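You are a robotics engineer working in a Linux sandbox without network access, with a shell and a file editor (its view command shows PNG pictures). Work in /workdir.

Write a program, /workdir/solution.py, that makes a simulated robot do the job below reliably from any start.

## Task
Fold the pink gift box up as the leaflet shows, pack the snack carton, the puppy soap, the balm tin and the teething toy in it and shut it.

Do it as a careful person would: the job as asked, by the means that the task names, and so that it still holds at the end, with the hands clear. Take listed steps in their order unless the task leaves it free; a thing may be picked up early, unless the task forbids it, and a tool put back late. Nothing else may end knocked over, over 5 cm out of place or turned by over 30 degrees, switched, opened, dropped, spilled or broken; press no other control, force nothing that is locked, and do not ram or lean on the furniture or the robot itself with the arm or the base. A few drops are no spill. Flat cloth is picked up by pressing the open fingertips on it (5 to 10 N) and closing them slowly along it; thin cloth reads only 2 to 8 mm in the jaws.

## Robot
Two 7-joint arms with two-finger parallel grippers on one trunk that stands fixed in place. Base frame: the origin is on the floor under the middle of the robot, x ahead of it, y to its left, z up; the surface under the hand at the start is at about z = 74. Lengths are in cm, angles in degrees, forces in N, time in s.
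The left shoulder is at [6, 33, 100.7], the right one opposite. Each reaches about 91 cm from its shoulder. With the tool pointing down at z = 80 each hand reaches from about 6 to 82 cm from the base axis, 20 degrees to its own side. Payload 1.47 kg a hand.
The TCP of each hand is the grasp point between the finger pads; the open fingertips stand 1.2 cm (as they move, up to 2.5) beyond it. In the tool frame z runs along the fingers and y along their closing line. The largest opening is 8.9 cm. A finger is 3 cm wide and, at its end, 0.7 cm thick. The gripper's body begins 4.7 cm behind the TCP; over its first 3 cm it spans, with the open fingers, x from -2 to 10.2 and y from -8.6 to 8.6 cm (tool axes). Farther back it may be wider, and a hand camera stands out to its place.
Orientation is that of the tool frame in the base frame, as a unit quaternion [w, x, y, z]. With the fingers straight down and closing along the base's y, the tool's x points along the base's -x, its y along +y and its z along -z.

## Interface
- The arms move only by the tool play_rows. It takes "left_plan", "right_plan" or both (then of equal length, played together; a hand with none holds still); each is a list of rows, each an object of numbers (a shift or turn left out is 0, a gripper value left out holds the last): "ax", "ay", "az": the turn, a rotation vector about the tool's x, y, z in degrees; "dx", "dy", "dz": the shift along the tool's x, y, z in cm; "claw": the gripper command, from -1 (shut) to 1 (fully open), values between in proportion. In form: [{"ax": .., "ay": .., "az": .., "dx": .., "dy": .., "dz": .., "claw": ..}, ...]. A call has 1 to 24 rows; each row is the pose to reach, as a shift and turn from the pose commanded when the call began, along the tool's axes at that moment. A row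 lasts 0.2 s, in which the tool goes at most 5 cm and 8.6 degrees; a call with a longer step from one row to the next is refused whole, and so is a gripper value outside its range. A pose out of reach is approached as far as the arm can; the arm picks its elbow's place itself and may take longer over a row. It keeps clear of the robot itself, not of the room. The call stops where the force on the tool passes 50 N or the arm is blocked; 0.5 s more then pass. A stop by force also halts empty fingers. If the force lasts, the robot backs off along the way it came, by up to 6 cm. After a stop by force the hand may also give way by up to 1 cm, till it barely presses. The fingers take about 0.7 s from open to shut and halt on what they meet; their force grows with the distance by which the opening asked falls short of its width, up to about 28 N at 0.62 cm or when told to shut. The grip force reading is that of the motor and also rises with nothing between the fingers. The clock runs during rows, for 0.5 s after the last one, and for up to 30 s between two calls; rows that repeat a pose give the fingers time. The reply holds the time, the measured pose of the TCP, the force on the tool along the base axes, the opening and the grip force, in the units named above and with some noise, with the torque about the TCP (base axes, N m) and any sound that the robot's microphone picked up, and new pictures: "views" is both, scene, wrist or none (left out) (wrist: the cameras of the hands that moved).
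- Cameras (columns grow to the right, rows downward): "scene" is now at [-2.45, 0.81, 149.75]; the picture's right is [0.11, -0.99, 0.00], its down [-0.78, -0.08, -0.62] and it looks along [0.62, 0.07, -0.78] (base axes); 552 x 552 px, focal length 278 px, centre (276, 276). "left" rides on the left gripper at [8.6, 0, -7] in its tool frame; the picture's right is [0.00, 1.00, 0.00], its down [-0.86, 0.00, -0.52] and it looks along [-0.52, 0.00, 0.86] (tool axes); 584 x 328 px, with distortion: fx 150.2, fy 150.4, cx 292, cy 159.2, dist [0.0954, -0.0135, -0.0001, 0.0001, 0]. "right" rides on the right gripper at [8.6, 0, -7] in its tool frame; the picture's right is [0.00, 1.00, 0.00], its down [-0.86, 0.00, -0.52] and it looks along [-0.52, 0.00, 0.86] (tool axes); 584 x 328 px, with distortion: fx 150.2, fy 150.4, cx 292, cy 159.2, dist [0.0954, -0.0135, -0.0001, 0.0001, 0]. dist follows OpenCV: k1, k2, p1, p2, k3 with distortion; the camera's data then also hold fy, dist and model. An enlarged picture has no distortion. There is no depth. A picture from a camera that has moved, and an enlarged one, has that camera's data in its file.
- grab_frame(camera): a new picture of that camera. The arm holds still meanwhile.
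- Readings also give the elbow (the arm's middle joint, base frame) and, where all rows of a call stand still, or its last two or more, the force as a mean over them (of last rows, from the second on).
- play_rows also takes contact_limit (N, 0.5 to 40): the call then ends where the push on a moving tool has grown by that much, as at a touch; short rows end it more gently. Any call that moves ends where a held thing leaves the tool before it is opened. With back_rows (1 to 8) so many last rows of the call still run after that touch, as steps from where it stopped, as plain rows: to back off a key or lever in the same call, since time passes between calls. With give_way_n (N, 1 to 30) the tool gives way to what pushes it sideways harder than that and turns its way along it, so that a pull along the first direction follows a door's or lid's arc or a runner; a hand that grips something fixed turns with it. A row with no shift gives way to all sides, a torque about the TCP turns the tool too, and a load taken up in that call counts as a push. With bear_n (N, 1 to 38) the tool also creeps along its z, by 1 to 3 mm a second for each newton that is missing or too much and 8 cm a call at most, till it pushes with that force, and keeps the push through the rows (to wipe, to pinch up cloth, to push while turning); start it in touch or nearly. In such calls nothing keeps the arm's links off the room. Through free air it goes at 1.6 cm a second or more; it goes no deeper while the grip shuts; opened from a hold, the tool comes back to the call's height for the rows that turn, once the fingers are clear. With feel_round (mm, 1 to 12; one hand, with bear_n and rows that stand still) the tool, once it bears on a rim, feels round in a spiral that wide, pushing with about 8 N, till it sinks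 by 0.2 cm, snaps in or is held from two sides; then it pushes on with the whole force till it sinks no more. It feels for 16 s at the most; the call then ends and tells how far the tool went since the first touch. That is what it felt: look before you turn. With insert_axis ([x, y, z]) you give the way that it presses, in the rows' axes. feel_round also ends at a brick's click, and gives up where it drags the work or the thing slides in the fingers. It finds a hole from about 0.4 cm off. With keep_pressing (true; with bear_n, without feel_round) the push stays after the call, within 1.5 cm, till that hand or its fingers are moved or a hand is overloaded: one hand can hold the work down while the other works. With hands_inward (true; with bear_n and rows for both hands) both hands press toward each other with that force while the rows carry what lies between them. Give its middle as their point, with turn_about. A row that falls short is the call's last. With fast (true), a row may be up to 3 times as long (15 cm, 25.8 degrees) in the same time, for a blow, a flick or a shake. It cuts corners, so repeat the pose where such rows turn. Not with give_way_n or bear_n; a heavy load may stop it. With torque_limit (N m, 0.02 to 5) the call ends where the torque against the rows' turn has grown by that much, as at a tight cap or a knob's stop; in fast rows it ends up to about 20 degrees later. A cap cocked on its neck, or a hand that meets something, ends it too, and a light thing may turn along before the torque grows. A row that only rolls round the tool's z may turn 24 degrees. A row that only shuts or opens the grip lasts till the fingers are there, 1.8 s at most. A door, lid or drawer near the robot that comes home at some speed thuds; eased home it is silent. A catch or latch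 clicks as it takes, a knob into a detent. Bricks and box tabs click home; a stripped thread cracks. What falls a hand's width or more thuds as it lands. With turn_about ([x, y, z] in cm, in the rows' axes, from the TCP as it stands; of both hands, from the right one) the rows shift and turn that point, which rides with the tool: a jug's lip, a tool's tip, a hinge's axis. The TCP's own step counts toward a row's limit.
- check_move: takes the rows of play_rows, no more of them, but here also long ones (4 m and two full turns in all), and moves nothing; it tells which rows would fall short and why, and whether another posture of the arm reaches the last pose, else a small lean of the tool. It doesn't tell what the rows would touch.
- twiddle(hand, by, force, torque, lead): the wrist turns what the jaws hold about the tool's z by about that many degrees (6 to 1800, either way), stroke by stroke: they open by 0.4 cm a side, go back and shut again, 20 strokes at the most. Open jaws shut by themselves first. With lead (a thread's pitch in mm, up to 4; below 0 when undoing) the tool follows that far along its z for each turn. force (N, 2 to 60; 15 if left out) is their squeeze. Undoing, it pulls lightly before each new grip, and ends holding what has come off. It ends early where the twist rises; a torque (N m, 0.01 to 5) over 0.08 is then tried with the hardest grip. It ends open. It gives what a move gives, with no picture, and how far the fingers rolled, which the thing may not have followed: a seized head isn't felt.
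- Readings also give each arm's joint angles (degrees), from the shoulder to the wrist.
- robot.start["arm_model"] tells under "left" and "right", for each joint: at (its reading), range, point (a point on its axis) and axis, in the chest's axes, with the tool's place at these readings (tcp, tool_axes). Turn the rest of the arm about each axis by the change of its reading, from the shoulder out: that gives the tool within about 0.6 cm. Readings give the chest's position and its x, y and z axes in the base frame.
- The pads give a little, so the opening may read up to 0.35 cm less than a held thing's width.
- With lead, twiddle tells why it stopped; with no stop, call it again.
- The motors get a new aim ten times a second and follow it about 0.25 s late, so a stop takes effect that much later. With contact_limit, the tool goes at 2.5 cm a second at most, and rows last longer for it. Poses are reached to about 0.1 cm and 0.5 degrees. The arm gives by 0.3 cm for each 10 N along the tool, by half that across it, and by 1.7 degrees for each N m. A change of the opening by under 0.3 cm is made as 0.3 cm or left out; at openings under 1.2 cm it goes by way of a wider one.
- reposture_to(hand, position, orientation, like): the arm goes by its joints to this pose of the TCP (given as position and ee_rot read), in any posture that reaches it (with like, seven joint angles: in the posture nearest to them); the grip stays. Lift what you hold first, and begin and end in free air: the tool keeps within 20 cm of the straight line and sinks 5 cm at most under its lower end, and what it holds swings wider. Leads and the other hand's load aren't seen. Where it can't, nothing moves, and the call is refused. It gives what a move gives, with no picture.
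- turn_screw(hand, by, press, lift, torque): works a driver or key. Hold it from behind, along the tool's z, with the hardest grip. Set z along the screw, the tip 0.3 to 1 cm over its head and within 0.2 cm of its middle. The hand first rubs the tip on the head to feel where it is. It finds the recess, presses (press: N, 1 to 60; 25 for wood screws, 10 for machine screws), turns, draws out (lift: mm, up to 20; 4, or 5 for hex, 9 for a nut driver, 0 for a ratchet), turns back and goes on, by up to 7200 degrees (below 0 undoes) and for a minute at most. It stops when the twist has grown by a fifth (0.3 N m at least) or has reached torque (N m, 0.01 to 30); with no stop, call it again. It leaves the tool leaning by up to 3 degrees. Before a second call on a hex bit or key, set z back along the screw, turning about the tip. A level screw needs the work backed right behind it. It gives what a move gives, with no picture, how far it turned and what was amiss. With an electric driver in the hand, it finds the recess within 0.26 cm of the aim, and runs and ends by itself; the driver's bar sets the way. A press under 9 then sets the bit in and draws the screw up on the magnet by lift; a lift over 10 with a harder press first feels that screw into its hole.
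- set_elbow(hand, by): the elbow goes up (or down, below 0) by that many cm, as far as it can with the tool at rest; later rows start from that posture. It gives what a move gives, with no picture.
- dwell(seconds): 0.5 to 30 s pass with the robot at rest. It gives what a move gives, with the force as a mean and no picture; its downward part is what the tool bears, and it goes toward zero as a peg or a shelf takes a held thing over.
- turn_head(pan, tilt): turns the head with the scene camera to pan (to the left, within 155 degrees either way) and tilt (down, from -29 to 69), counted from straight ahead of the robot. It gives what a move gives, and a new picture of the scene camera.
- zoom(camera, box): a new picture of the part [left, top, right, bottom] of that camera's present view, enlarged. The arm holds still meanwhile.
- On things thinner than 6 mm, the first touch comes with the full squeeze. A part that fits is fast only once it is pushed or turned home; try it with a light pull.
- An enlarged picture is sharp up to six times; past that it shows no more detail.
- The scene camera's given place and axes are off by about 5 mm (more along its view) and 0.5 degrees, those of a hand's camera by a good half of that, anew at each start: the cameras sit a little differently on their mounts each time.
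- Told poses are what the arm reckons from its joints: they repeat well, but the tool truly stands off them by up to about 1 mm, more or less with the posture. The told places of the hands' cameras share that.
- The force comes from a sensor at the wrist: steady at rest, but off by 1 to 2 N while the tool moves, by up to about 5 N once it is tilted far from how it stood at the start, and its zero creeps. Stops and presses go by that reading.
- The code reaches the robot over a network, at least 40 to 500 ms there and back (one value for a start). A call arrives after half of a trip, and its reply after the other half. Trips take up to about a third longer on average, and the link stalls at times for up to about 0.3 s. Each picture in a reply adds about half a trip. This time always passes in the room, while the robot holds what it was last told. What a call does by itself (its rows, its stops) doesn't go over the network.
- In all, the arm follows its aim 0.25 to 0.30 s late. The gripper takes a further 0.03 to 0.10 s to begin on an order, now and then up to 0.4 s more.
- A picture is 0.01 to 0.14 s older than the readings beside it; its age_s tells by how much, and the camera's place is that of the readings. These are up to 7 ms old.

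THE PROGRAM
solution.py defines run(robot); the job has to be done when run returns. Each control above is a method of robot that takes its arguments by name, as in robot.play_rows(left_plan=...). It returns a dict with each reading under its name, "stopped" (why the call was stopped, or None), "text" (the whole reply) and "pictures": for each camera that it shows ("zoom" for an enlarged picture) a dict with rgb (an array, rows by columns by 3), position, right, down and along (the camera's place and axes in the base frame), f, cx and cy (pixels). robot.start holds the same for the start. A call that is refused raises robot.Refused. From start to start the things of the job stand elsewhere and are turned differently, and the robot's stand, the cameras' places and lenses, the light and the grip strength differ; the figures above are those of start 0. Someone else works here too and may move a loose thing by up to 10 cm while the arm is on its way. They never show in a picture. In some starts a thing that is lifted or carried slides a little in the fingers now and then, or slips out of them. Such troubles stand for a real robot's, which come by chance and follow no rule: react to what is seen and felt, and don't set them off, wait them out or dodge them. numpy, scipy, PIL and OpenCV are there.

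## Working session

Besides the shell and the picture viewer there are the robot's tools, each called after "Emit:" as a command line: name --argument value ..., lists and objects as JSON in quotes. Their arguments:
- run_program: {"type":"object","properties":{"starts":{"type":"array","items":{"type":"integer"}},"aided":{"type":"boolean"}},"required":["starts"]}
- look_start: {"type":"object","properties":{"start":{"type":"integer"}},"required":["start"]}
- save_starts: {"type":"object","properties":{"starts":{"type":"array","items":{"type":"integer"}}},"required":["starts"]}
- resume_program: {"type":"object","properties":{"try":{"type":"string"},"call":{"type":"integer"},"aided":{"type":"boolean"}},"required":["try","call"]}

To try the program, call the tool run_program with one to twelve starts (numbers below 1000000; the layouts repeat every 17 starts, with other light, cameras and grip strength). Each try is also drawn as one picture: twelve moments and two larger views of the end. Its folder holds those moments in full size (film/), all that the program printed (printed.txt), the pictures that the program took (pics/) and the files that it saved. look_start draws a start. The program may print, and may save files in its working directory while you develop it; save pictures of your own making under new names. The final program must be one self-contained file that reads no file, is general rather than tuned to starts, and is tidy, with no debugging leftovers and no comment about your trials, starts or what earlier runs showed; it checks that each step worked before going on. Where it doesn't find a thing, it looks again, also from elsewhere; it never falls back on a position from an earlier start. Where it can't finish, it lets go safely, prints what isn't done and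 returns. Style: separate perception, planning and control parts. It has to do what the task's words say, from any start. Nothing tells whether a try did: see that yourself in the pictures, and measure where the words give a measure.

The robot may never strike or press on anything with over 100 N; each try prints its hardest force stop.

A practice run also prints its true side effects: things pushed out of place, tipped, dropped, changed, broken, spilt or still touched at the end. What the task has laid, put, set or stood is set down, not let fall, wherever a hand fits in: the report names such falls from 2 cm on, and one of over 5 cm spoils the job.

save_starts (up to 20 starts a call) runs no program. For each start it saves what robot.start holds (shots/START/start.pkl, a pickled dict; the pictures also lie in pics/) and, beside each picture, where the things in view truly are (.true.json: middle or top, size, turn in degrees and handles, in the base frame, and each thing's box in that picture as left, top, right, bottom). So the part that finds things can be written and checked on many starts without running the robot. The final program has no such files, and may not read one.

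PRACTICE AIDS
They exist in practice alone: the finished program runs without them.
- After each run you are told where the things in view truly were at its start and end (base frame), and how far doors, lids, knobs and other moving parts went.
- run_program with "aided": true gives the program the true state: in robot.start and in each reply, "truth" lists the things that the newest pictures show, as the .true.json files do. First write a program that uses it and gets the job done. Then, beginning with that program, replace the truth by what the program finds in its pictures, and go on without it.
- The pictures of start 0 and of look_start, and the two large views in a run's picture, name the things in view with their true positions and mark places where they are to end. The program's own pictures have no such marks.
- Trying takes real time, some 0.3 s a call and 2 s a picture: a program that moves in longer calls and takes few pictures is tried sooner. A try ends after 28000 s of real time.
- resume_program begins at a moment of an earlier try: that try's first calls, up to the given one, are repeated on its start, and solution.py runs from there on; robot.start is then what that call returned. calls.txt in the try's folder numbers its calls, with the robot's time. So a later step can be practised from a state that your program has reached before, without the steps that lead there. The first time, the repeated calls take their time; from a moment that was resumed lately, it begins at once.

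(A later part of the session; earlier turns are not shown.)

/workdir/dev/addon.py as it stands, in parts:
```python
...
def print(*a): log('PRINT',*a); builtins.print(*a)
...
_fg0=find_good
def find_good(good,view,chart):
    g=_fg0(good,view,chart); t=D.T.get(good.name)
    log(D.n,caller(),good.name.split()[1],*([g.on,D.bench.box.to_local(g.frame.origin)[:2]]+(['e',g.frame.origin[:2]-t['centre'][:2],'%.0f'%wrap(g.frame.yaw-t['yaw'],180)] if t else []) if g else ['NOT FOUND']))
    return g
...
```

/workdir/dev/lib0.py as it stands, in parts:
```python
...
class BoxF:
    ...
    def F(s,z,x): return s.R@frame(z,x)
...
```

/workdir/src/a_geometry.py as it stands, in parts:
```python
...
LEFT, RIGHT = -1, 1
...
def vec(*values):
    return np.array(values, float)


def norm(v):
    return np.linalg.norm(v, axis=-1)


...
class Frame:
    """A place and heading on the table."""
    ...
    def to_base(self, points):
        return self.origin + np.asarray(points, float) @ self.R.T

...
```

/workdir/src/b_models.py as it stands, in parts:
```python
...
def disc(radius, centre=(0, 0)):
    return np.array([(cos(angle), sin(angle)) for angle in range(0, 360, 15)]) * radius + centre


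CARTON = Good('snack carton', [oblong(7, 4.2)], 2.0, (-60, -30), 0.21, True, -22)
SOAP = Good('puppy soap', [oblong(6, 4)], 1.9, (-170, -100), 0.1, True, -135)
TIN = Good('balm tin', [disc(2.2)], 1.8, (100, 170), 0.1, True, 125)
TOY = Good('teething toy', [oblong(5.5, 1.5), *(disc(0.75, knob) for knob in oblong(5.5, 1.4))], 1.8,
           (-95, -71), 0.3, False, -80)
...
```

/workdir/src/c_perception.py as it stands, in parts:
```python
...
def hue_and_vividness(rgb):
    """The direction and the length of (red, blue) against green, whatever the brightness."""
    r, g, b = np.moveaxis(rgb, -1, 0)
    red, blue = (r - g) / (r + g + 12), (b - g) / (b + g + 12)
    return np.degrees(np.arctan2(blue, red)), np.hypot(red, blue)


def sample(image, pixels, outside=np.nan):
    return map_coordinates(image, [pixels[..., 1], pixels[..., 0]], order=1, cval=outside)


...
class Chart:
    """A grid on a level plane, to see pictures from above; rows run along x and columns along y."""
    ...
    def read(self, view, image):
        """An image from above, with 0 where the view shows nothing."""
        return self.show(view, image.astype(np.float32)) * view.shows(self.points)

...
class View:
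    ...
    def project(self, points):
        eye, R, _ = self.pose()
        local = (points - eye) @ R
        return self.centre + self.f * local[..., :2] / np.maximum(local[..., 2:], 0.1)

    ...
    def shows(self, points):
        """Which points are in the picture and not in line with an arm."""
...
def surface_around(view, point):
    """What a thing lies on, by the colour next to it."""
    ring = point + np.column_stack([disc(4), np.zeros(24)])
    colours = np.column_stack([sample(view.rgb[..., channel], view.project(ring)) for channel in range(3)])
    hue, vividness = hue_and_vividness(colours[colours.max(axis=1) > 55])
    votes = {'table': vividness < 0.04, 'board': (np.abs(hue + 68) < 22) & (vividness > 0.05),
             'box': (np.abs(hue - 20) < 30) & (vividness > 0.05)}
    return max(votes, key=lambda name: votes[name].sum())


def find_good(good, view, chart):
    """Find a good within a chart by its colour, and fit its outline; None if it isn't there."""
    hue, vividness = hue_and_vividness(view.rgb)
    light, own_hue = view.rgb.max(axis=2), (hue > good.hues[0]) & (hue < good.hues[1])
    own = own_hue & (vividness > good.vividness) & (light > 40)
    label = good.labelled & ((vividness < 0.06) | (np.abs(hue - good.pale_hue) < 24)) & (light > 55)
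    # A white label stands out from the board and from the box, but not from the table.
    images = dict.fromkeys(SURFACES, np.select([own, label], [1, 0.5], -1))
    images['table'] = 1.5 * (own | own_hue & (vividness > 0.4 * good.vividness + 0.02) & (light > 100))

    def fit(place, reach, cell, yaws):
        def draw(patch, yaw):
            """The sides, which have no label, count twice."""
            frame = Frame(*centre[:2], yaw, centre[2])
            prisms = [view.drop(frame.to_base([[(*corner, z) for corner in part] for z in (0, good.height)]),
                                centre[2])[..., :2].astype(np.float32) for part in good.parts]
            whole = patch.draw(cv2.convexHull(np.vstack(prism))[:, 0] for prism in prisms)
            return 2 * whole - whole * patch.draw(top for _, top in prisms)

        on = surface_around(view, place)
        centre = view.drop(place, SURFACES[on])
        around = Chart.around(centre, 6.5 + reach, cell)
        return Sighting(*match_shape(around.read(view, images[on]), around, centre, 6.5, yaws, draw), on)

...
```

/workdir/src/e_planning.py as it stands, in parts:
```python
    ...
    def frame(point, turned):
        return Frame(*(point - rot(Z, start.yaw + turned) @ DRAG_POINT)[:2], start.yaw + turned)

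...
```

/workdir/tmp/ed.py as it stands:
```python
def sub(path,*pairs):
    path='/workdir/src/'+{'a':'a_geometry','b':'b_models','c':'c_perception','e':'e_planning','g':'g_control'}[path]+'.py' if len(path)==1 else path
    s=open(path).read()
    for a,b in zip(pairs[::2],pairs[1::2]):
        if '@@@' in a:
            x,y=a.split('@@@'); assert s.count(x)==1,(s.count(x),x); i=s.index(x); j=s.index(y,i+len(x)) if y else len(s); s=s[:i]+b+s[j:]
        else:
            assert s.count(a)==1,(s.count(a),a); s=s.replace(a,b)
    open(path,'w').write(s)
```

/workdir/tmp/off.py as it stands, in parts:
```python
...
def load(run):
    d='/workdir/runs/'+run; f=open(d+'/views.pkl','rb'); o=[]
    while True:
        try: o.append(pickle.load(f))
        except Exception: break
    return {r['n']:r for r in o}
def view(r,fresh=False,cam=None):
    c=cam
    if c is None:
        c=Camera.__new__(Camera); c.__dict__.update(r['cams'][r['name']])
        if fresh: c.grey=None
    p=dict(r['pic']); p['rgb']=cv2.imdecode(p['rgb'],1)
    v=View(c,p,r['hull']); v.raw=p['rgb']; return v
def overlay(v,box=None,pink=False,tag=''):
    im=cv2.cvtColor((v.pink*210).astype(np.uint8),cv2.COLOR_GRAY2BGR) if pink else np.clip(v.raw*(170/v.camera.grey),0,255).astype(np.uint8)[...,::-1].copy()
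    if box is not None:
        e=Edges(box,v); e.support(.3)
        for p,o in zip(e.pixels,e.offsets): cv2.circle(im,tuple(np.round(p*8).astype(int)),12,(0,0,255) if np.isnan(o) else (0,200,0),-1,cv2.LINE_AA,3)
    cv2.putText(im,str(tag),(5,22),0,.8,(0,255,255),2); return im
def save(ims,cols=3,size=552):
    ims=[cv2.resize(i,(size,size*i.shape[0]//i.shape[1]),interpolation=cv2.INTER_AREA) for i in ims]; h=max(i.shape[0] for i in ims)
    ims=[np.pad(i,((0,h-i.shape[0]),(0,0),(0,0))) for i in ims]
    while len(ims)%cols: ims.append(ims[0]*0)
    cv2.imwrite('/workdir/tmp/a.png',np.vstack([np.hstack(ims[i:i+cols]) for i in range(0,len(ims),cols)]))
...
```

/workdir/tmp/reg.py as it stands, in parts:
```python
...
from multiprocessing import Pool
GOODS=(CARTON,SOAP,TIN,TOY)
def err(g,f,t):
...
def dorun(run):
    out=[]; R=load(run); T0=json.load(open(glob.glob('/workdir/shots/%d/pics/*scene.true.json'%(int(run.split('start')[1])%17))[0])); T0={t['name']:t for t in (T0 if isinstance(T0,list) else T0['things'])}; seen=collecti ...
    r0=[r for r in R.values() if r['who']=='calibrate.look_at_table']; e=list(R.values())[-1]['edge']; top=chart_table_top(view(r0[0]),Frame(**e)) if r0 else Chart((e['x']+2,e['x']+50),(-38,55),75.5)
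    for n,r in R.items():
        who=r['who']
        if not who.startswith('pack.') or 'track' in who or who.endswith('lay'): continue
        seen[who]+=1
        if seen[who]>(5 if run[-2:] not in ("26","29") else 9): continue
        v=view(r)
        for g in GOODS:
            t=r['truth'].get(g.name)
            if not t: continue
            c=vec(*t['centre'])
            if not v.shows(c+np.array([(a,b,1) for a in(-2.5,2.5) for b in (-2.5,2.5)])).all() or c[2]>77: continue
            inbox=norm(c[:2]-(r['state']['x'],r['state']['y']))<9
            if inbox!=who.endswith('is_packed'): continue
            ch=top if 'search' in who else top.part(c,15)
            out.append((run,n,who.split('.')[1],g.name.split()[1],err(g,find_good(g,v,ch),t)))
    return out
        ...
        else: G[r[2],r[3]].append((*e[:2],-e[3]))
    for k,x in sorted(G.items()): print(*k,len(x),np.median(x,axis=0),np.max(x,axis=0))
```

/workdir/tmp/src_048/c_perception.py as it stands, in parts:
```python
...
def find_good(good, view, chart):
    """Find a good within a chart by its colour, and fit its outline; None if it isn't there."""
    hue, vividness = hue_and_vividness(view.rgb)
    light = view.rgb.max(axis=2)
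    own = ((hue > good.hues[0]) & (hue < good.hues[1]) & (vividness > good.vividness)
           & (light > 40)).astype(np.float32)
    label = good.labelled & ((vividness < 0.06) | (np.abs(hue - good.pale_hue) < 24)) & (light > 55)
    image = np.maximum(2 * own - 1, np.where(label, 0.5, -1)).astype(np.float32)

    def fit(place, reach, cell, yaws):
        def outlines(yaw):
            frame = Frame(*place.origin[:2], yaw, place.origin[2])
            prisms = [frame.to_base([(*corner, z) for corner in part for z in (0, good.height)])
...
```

```bash
cd /workdir && cat > tmp/t4.py <<'E'
exec(open('/workdir/tmp/off.py').read())
# t4 run:GOOD:n ...
ims=[]; ms=[]
for a in sys.argv[1:]:
    run,g,n=a.split(':'); R=load(run); good=globals()[g]; n=int(n)
    v=view(R[n]); t=R[n]['truth'].get(good.name); e=R[n]['edge']['x']; top=Chart((e+2,e+50),(-38,55),75.5)
    f=find_good(good,v,top.part(vec(*t['centre']),15) if t else top); print(n,t and (t['centre'],t['yaw'],t.get('tilt')),f and (f.frame.origin,int(f.frame.yaw),'%.2f'%f.merit,f.on))
    im=overlay(v,tag=n)
    if f:
      for part in good.parts:
        for z in (0,good.height): cv2.polylines(im,[v.project(f.frame.to_base([(*p,z) for p in part])).astype(np.int32)],True,(255,0,0),1)
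    hue,viv=hue_and_vividness(v.rgb); oh=(hue>good.hues[0])&(hue<good.hues[1])
    ims.append(im); ms.append((np.dstack([(np.abs(hue-good.pale_hue)<24)|(viv<.06),oh&(viv>.06),oh&(viv>good.vividness)&(v.rgb.max(2)>40)])*255).astype(np.uint8))
save(ims+ms,len(ims),min(480,1480//len(ims)))
E
python3 tmp/t4.py 053_start29:SOAP:251 053_start32:CARTON:247 053_start31:SOAP:245 053_start31:SOAP:248; grep -E "^(# )?2(3[5-9]|4[0-9]) |grip" runs/053_start31/detail.txt | sed 's/|.*//' | cut -c1-150 | tail -20
```

```text
251 ([57.9, -4.0, 75.7], 33.0, 0) (array([59.46, -5.31, 74.  ]), 34, '0.78', 'table')
247 ([76.7, -15.9, 75.8], -86.0, 0) None
245 ([61.7, -16.4, 75.7], -123.0, 0) (array([ 61.99, -16.51,  74.8 ]), 57, '0.70', 'board')
248 ([61.7, -16.4, 75.7], -123.0, 0) (array([ 62.18, -16.62,  74.8 ]), 56, '0.70', 'board')
   grip 7.9 4.16
235 pack.pick R F0,-0,-0 w7.60 
236 pack.pick R F-0,-0,0 w7.60 
# 237 pack.pick.sight soap board [32.99 27.3 ] e [ 0.26 -0.08] 2
238 pack.pick R F-0,-0,0 w6.05 
   grip 18.2 6.05
239 pack.pick R F-0,-0,-0 w6.05 soap(74.4,-19.3,78.6 y-120 t0) 
240 pack.lay.carry R F0,-0,0 w5.56 soap(61.7,-16.4,75.7 y-123 t0) tin(63.2,-11.1,75.7 y-125 t0) 
# 240 pack.lay.carry stopped in row 10 (right hand): the held thing left the tool
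   grip 0.1 5.56
241 pack.search R F0,0,-0 w5.56 
242 pack.search R F0,-0,0 w8.84 
# 243 pack.search soap board [30.13 14.44] e [ 0.16 -0.  ] 0
244 pack.approach R F0,0,1 w8.84 
# 245 pack.approach.sight soap board [30.23 14.56] e [ 0.28 -0.1 ] 0
246 pack.pick R F0,0,0 w7.56 
247 pack.pick R F-0,-0,1 w7.56 
# 247 pack.pick stopped in row 7 (right hand): TOUCH
# 248 pack.pick.sight soap board [30.38 14.66] e [ 0.37 -0.25] -2
249 pack.pick R F-0,0,0 w7.56 
```

View /workdir/tmp/a.png

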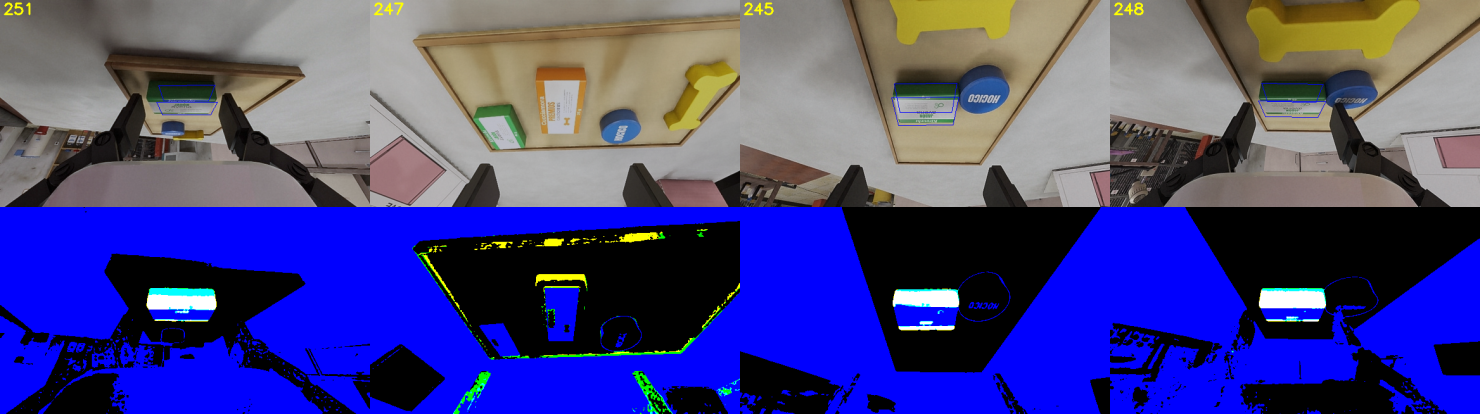

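```bash
cd /workdir && cat > tmp/t1.py <<'E'
exec(open('/workdir/tmp/off.py').read())
for run in sorted(glob.glob('/workdir/runs/05[3]_*')+glob.glob('/workdir/runs/048_*')):
    R=load(run.split('/')[-1]); r=[r for r in R.values() if r['who'].endswith('approach.sight')][0]; v=view(r); t=r['truth']['snack carton']; F=Frame(*t['centre'][:2],t['yaw'],74.8); o=[]
    for pts in ([(x,s*1.85,2) for x in(-3,-2.6,2.6,3) for s in(1,-1)],[(x,s*3.2,0) for x in(-2,0,2) for s in(1,-1)]):
        px=v.project(F.to_base(pts)); c=np.nanmedian([sample(v.rgb[...,k],px) for k in range(3)],axis=1); o.append('%s hue %.0f viv %.2f'%((c*v.camera.grey/170).round(),*hue_and_vividness(c)))
    print(run[-2:],v.camera.grey.round(),*o)
E
python3 tmp/t1.py
```

```text
17 [195. 187. 171.] [217. 166. 129.] hue -37 viv 0.13 [163. 142. 106.] hue -66 viv 0.11
18 [184. 186. 177.] [188. 126.  59.] hue -59 viv 0.37 [144. 130.  97.] hue -67 viv 0.13
21 [179. 168. 152.] [194. 135.  85.] hue -50 viv 0.22 [145. 120.  83.] hue -63 viv 0.14
24 [187. 177. 160.] [184.  99.  20.] hue -65 viv 0.63 [127. 101.  64.] hue -63 viv 0.18
26 [153. 151. 145.] [148.  99.  40.] hue -64 viv 0.43 [114.  97.  68.] hue -63 viv 0.16
29 [173. 158. 146.] [176.  96.  31.] hue -61 viv 0.51 [134. 103.  69.] hue -61 viv 0.17
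19 [213. 202. 191.] [206. 120.  39.] hue -63 viv 0.51 [146. 118.  83.] hue -62 viv 0.16
20 [186. 184. 178.] [187. 107.  29.] hue -63 viv 0.57 [146. 126.  88.] hue -66 viv 0.16
28 [185. 179. 167.] [194. 125.  42.] hue -66 viv 0.48 [162. 139.  98.] hue -66 viv 0.14
29 [161. 147. 135.] [166.  89.  24.] hue -63 viv 0.56 [125.  97.  65.] hue -62 viv 0.17
30 [200. 192. 183.] [211. 118.  31.] hue -64 viv 0.58 [160. 133.  88.] hue -67 viv 0.18
31 [195. 198. 195.] [187. 104.  29.] hue -61 viv 0.58 [141. 121.  86.] hue -61 viv 0.17
32 [232. 230. 219.] [250. 176.  65.] hue -69 viv 0.45 [221. 201. 151.] hue -70 viv 0.12
33 [207. 202. 189.] [193. 126.  48.] hue -64 viv 0.43 [151. 129.  89.] hue -67 viv 0.16
41 [176. 159. 146.] [173.  83.  16.] hue -63 viv 0.65 [117.  86.  57.] hue -58 viv 0.18
46 [186. 184. 175.] [182. 111.  41.] hue -61 viv 0.46 [143. 122.  85.] hue -65 viv 0.16
```

```bash
cd /workdir && python3 - <<'E'
exec(open('/workdir/tmp/ed.py').read())
sub('c','''    ring = point + np.column_stack([disc(4), np.zeros(24)])
    colours = np.column_stack([sample(view.rgb[..., channel], view.project(ring)) for channel in range(3)])
''','''    ring = point + np.column_stack([disc(4), np.zeros(24)])
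    pixels = view.project(ring[view.shows(ring)])
    colours = np.column_stack([sample(view.rgb[..., channel], pixels) for channel in range(3)])
''','''def find_good(good, view, chart):''','''def find_good(good, view, chart, surface=None):''','on = surface_around(view, place)','on = surface or surface_around(view, place)')
sub('/workdir/dev/addon.py','def find_good(good,view,chart):\n    g=_fg0(good,view,chart)','def find_good(good,view,*a):\n    g=_fg0(good,view,*a)')
sub('/workdir/tmp/reg.py',"            ch=top if","            if 'sight' in who and not inbox and norm((c-r['hands'][RIGHT][0])[:2])>(4 if 'pick' in who else 12): continue\n            ch=top if","for k,x in sorted(G.items()): print(*k,len(x),np.median(x,axis=0),np.max(x,axis=0))","for k,x in sorted(G.items()): print(*k,len(x),np.median(x,axis=0),np.max(x,axis=0))",
"GOODS=(CARTON,SOAP,TIN,TOY)","import os\nGOODS=eval(os.environ.get('G','CARTON,SOAP,TIN,TOY')+',')")
E
for v in 0.23 0.3; do sed -i -E "s/2.0, \(-[0-9]+, -30\), [0-9.]+, True/2.0, (-72, -30), $v, True/" src/b_models.py; echo $v; G=CARTON python3 tmp/reg.py 048 052 053 s; done
```

```text
0.23
BAD 048_start26 233 approach carton None
BAD 048_start26 243 approach carton None
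BAD 048_start26 255 approach carton None
BAD 053_start28 230 pick carton 1.9 89 table 0.53
BAD 108 0 right carton 16.2 25 table 0.42
BAD 127 0 scene carton None
BAD 132 0 scene carton 16.1 14 table 0.43
BAD 133 0 scene carton 17.0 2 table 0.43
BAD 139 0 scene carton None
approach carton 41 [ 0.1   0.5  -0.62] [ 0.26  2.   -0.52]
pick carton 8 [ 0.17  0.5  -0.71] [ 0.35  3.5  -0.67]
right carton 38 [ 0.39  1.25 -0.34] [ 0.92  9.   -0.26]
scene carton 34 [ 0.89  1.75 -0.36] [ 2.37 14.   -0.3 ]
search carton 27 [ 0.12  0.5  -0.52] [ 0.27  2.   -0.37]
0.3
BAD 048_start26 233 approach carton None
BAD 048_start26 243 approach carton None
BAD 048_start26 255 approach carton None
BAD 053_start28 230 pick carton 1.7 89 table 0.50
BAD 053_start28 239 pick carton 1.8 89 table 0.50
BAD s/0 0 right carton None
BAD /10 0 scene carton None
BAD /10 0 right carton None
BAD 100 0 scene carton None
BAD 101 0 scene carton None
BAD 102 0 right carton None
BAD 103 0 right carton None
BAD 105 0 right carton None
BAD 106 0 right carton None
BAD 109 0 scene carton None
BAD 109 0 right carton None
BAD 110 0 scene carton None
BAD 110 0 right carton None
BAD 111 0 scene carton None
BAD 112 0 right carton None
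BAD 114 0 right carton None
BAD 115 0 right carton None
BAD 116 0 scene carton None
BAD 116 0 right carton None
BAD 117 0 scene carton None
BAD 117 0 right carton None
BAD 118 0 scene carton None
BAD 119 0 scene carton None
BAD /12 0 right carton None
BAD 120 0 scene carton None
BAD 123 0 right carton None
BAD 124 0 right carton None
BAD 125 0 right carton None
BAD 127 0 scene carton None
BAD 127 0 right carton None
BAD 128 0 scene carton None
BAD 129 0 scene carton None
BAD 129 0 right carton None
BAD /13 0 scene carton None
BAD /13 0 right carton None
BAD 130 0 scene carton None
BAD 131 0 scene carton None
BAD 132 0 scene carton 16.1 45 table 0.38
BAD 133 0 scene carton None
BAD 134 0 right carton None
BAD 135 0 scene carton None
BAD 135 0 right carton None
BAD 137 0 scene carton None
BAD 138 0 right carton None
BAD 139 0 scene carton None
BAD /14 0 scene carton None
BAD /14 0 right carton None
BAD /15 0 right carton None
BAD /16 0 right carton None
BAD s/2 0 right carton None
BAD s/3 0 right carton None
BAD s/4 0 scene carton None
BAD s/4 0 right carton None
BAD s/5 0 right carton None
BAD s/6 0 scene carton None
BAD s/7 0 right carton None
BAD s/9 0 scene carton None
approach carton 41 [ 0.08  0.5  -0.57] [ 0.27  2.   -0.43]
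pick carton 7 [ 0.17  0.5  -0.67] [ 0.31  4.5  -0.64]
right carton 8 [ 0.34  1.75 -0.28] [ 0.59  3.   -0.25]
scene carton 12 [ 0.75  2.   -0.29] [ 1.96  7.   -0.26]
search carton 27 [ 0.18  0.5  -0.44] [ 0.32  3.   -0.35]
```

```bash
cd /workdir && sed -i -E "s/2.0, \(-[0-9]+, -30\), [0-9.]+, True/2.0, (-72, -30), 0.21, True/" src/b_models.py; python3 - <<'E'
exec(open('/workdir/tmp/ed.py').read())
sub('c',"1.5 * (own | own_hue & (vividness > 0.4 * good.vividness + 0.02) & (light > 100))","1.5 * own",
'''    light, own_hue = view.rgb.max(axis=2), (hue > good.hues[0]) & (hue < good.hues[1])
    own = own_hue & (vividness''','''    light = view.rgb.max(axis=2)
    own = (hue > good.hues[0]) & (hue < good.hues[1]) & (vividness''')
E
G=CARTON python3 tmp/reg.py 048 052 053 s | tail -14; tmp/sm 053 | awk '/^==/{p=($2!~/29|32|31/)} p' | sed 's/pack\.//; s/(right hand)//' | cut -c1-170
```

```text
BAD 048_start26 233 approach carton None
BAD 048_start26 243 approach carton None
BAD 048_start26 255 approach carton None
BAD 048_start29 262 approach carton 4.4 80 table 0.40
BAD 052_start26 260 pick carton 2.1 89 table 0.44
BAD 053_start28 230 pick carton 1.7 90 table 0.48
BAD 053_start28 234 search carton None
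BAD 053_start28 239 pick carton 1.9 88 table 0.47
approach carton 40 [ 0.13  0.75 -0.55] [ 0.28  1.5  -0.44]
pick carton 6 [ 0.19  0.75 -0.7 ] [ 0.76  3.5  -0.67]
right carton 39 [ 0.32  1.5  -0.39] [ 0.92  5.5  -0.33]
scene carton 38 [ 0.93  1.5  -0.41] [ 2.48 14.   -0.29]
search carton 26 [ 0.11  1.25 -0.55] [ 0.24  3.   -0.26]
== 053_start19
edge 39.1 -90.4 work [41.1  19.99] e(-0.89 -0.61 -0.8) back=9 flap=-5 back=89 front=91 Rbe=87 Rfe=89 Lbe=89 Lfe=92 back=89   
247 is_packed.sight soap box [-3.21  4.11] e [0.96 0.05] 1 Lw=103  Rw=103 
PRINT The gift box is folded, packed and shut. 
END calls 362 t 786.9 
== 053_start20
edge 39.8 -90.0 work [41.8 18. ] e(-0.18 0.32 0.0) back=9 flap=-4 back=89 front=91 Rbe=88 Rfe=89 Lbe=90 Lfe=92 back=89   
251 is_packed.sight soap box [-3.33  4.15] e [0.93 0.01] 1 Lw=103  Rw=103 
PRINT The gift box is folded, packed and shut. 
END calls 368 t 772.9 
== 053_start28
edge 39.4 -89.6 work [41.41 18.01] e(-0.64 0.91 0.1) back=9 flap=-5 back=89 front=91 Rbe=88 Rfe=89 Lbe=90 Lfe=92 back=88   
222 search heard: thud 
230 pick.sight carton table [26.97 -2.81] e [-1.38 -1.38] -90 
251 is_packed.sight carton box [3.31 2.8 ] e [ 0.91 -0.03] 2 
271 is_packed.sight soap box [-3.46  4.09] e [0.92 0.15] 1 Lw=103  Rw=103 
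PRINT The gift box is folded, packed and shut. 
END calls 386 t 920.5 
== 053_start30
edge 45.0 -90.0 work [47. 18.] e(-0.01 -0.56 0.4) back=9 flap=-5 back=91 front=91 Rbe=88 Rfe=90 Lbe=89 Lfe=92 back=91   
230 is_packed.sight carton box [3.16 2.88] e [0.91 0.01] 2 
252 is_packed.sight soap box [-3.4   4.17] e [1.09 0.08] -0 Lw=103  Rw=104 
PRINT The gift box is folded, packed and shut. 
END calls 369 t 891.7 
== 053_start33
edge 40.2 -90.0 work [42.2 25.5] e(0.04 0.39 0.3) back=9 flap=-4 back=91 
75 set_front_wall.travel right hand out of reach: row 12 (row 12: the arm would meet the other a 
75 set_front_wall.travel right SHORT 2.2 cm 7 deg [ 83.  26.  -7. 112. -44.  46. 116.] 
76 set_front_wall right hand out of reach: row 1 (row 1: the arm would meet the other arm; short 
83 set_front_wall.park right hand out of reach: row 1 (row 1: the arm would meet the other arm;  front=91 Rbe=87 Rfe=90 Lbe=89 Lfe=92 back=91   Lw=103  Rw=102 
PRINT The gift box is folded, packed and shut. 
END calls 366 t 795.9 
== 053_start41
edge 39.7 -89.6 work [41.71 18.01] e(-0.32 0.70 -0.0) back=9 flap=-4 back=88 front=92 Rbe=90 Rfe=89 Lbe=90 Lfe=92 back=88   
238 is_packed.sight carton box [3.54 2.75] e [ 0.96 -0.19] 2 
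258 is_packed.sight soap box [-3.24  4.32] e [ 1.05 -0.  ] 1 
278 is_packed.sight tin box [-4.04 -0.37] e [0.96 0.17] 48 Lw=103  Rw=103 
PRINT The gift box is folded, packed and shut. 
END calls 374 t 788.7 
== 053_start46
edge 39.9 -89.6 work [41.9  20.01] e(-0.13 0.46 0.6) back=9 flap=-4 back=89 front=92 Rbe=88 Rfe=90 Lbe=89 Lfe=93 back=89   
234 is_packed.sight carton box [3.19 2.67] e [ 0.99 -0.05] 2 
255 approach.sight soap board [26.23 10.68] e [ 0.53 -0.67] 2 
258 pick.sight soap table [27.65 12.7 ] e [ 2.54 -2.1 ] 2 
266 approach.sight soap board [26.24 10.62] e [ 0.47 -0.68] 2 
268 approach.sight soap board [26.16 10.58] e [ 0.43 -0.6 ] 2 
271 pick.sight soap table [27.62 12.64] e [ 2.48 -2.07] 2 
279 approach.sight soap board [26.25 10.62] e [ 0.47 -0.68] 2 
281 approach.sight soap board [26.11 10.51] e [ 0.37 -0.54] 2 
284 pick.sight soap board [26.74 10.98] e [ 0.83 -1.18] -2 
296 is_packed.sight soap box [-3.48  3.77] e [1.03 0.09] 0 Lw=103  Rw=103 
PRINT The gift box is folded, packed and shut. 
END calls 438 t 960.4 
```

```bash
cd /workdir && sed -i "s/images\['table'\] = 1.5 \* own/images['table'] = np.where(own, 2, -0.4)/" src/c_perception.py; G=CARTON python3 tmp/reg.py 048 052 053 s | tail -10; python3 tmp/t4.py 053_start46:SOAP:255 053_start28:CARTON:230 053_start28:CARTON:234 053_start41:SOAP:258; grep -E "^(# )?2(1[5-9]|2[0-3]) " runs/053_start28/detail.txt | sed 's/|.*//' | cut -c1-150
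```

```text
BAD 048_start26 233 approach carton None
BAD 048_start26 243 approach carton None
BAD 048_start26 255 approach carton None
BAD 053_start28 225 search carton None
BAD 053_start28 234 search carton None
approach carton 41 [ 0.13  0.5  -0.6 ] [ 0.28  1.5  -0.46]
pick carton 9 [ 0.19  1.   -0.71] [ 0.76  3.5  -0.67]
right carton 39 [ 0.32  1.5  -0.39] [ 0.92  5.5  -0.33]
scene carton 38 [ 0.93  1.5  -0.41] [ 2.48 14.   -0.29]
search carton 25 [ 0.11  1.   -0.55] [ 0.24  3.   -0.26]
255 ([57.9, -4.0, 75.7], 33.0, 0) (array([58.4 , -4.66, 74.8 ]), 34, '0.57', 'board')
230 ([46.5, -11.5, 75.0], 3.0, 0) (array([ 46.42, -11.23,  74.  ]), 6, '0.81', 'table')
234 ([46.5, -11.5, 75.0], 3.0, 0) None
258 ([51.4, 17.4, 75.2], 89.0, 0) (array([52.49, 17.38, 74.26]), 90, '0.47', 'box')
# 215 pack.pick.sight carton board [31.27 23.6 ] e [-0.18 -0.06] 1
216 pack.pick R F-0,1,-2 w4.16 carton(71.6,-17.1,75.8 y73 t0) 
217 pack.pick R F-0,1,-2 w4.16 carton(71.6,-17.2,78.6 y73 t0) 
218 pack.lay.carry R F-0,-1,0 w4.16 carton(45.3,-12.4,78.6 y-146 t0) 
219 pack.lay.carry R F-1,1,-2 w4.16 carton(46.6,-12.1,78.1 y-6 t1) 
220 pack.lay.carry R F-0,1,-2 w4.16 
221 pack.search R F-1,1,-2 w4.16 carton(46.7,-12.0,93.3 y0 t1) 
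222 pack.search R F-1,1,-2 w8.88 carton(46.5,-11.5,75.0 y3 t0) 
# 222 pack.search heard: thud
223 pack.search R F-1,1,-2 w8.88 
```

View /workdir/tmp/a.png

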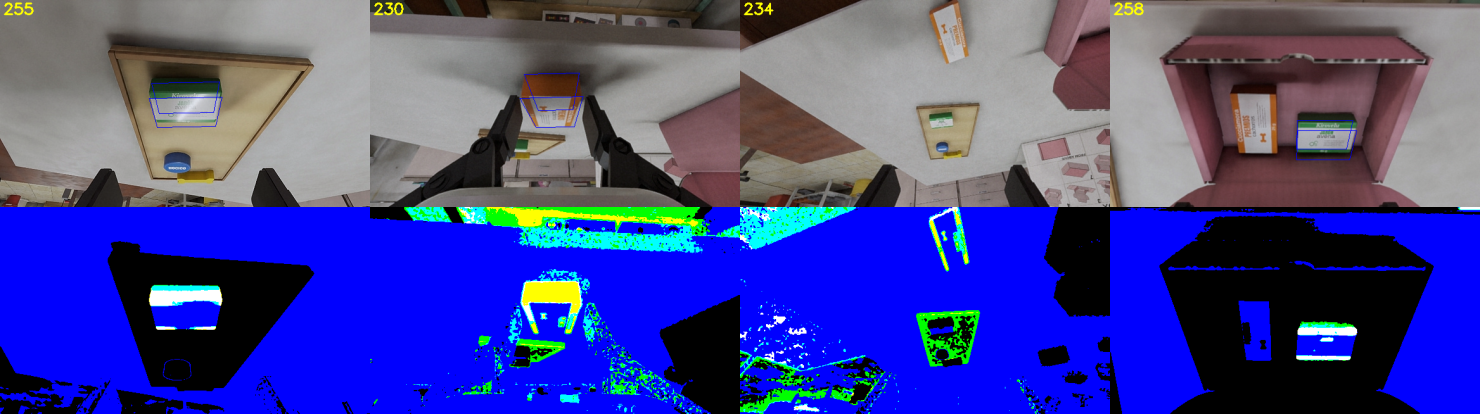

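```bash
cd /workdir && for d in runs/053_*; do grep -h "   grip" $d/detail.txt | awk '{k=int($3+.3); if(!(k in lo)||$2<lo[k])lo[k]=$2; if($2>hi[k])hi[k]=$2; w[k]=$3} END{for(k in lo) printf "w%s: %s-%s; ",w[k],lo[k],hi[k]; print ""}'; done;  grep -h "   grip" runs/053_start28/detail.txt | head -8 | tr '\n' ' '; sed -i "s/np.where(own, 2, -0.4)/np.where(own, 2.5, -0.3)/; s/(vividness > good.vividness) & (light > 40)/(vividness > good.vividness) \& (light > 20)/" src/c_perception.py; python3 tmp/reg.py 048 052 053 s
```

```text
w4.41: 7.6-18.2; w6.01: 16.2-17.0; w6.98: 8.0-8.3; 
w4.37: 10.3-18.5; w6.01: 18.3-18.7; w6.99: 10.5-10.9; 
w4.35: 6.0-18.1; w5.99: 17.2-17.7; w6.99: 7.1-7.7; 
w4.16: 9.5-10.0; 
w4.4: 7.9-18.2; w6.04: 18.0-18.9; w7.04: 10.5-10.9; 
w4.16: 7.8-8.5; w5.56: 0.1-0.1; w6.05: 18.2-18.2; 

w4.4: 10.1-18.5; w6.01: 17.9-18.5; w7.01: 10.4-11.1; 
w4.32: 6.9-18.0; w6.0: 18.2-19.2; w6.99: 10.7-11.1; 
w4.37: 7.7-18.6; w6.01: 18.5-18.9; w6.99: 10.3-11.0; 
   grip 6.3 4.16    grip 6.0 4.16    grip 6.0 4.16    grip 7.0 4.16    grip 6.3 4.16    grip 6.2 4.16    grip 17.7 5.99    grip 17.5 5.99 BAD 048_start26 233 approach carton None
BAD 048_start26 243 approach carton None
BAD 048_start26 255 approach carton None
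BAD 048_start29 262 approach carton 5.5 75 table 0.81
BAD 053_start32 243 search soap 1.1 7 board 0.58
BAD 100 0 scene soap 2.2 70 board 0.46
BAD 108 0 scene toy None
BAD 111 0 scene soap 1.9 88 board 0.39
BAD 130 0 scene toy 2.6 1 board 0.67
BAD 131 0 right soap None
BAD 136 0 scene tin None
BAD /15 0 scene soap 1.9 84 board 0.47
BAD s/6 0 scene soap 0.8 70 board 0.46
approach carton 40 [ 0.13  0.5  -0.7 ] [ 0.28  1.5  -0.54]
approach soap 45 [ 0.15  1.   -0.69] [ 0.46  4.   -0.62]
approach tin 35 [ 0.15  0.   -0.8 ] [ 0.43  0.   -0.69]
approach toy 15 [ 0.13  0.5  -0.92] [ 0.27  1.5  -0.9 ]
pick carton 9 [ 0.19  0.5  -0.72] [ 0.77  4.5  -0.66]
pick soap 8 [ 0.09  0.25 -0.74] [ 0.24  1.   -0.7 ]
pick tin 2 [ 0.21  0.   -0.76] [ 0.29  0.   -0.73]
pick toy 4 [ 0.19  0.5  -0.83] [ 0.43  0.5  -0.8 ]
right carton 39 [ 0.32  1.5  -0.39] [ 0.92  5.5  -0.33]
right soap 39 [ 0.5   1.   -0.65] [ 2.28  7.5  -0.52]
right tin 37 [ 0.67  0.   -0.73] [ 1.58  0.   -0.61]
right toy 36 [ 0.43  0.5  -0.8 ] [ 1.17  3.5  -0.55]
scene carton 38 [ 0.93  1.5  -0.41] [ 2.48 14.   -0.29]
scene soap 31 [ 0.82  2.   -0.56] [ 2.38  8.   -0.44]
scene tin 44 [ 0.9   0.   -0.67] [ 2.46  0.   -0.56]
scene toy 47 [ 0.76  1.   -0.72] [ 1.97  3.5  -0.33]
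search carton 27 [ 0.11  1.   -0.55] [ 0.24  3.   -0.3 ]
search soap 55 [ 0.23  0.5  -0.7 ] [ 0.98  9.5  -0.59]
search tin 69 [ 0.31  0.   -0.79] [ 0.87  0.   -0.7 ]
search toy 79 [ 0.15  0.5  -0.88] [ 0.38  5.   -0.75]
```

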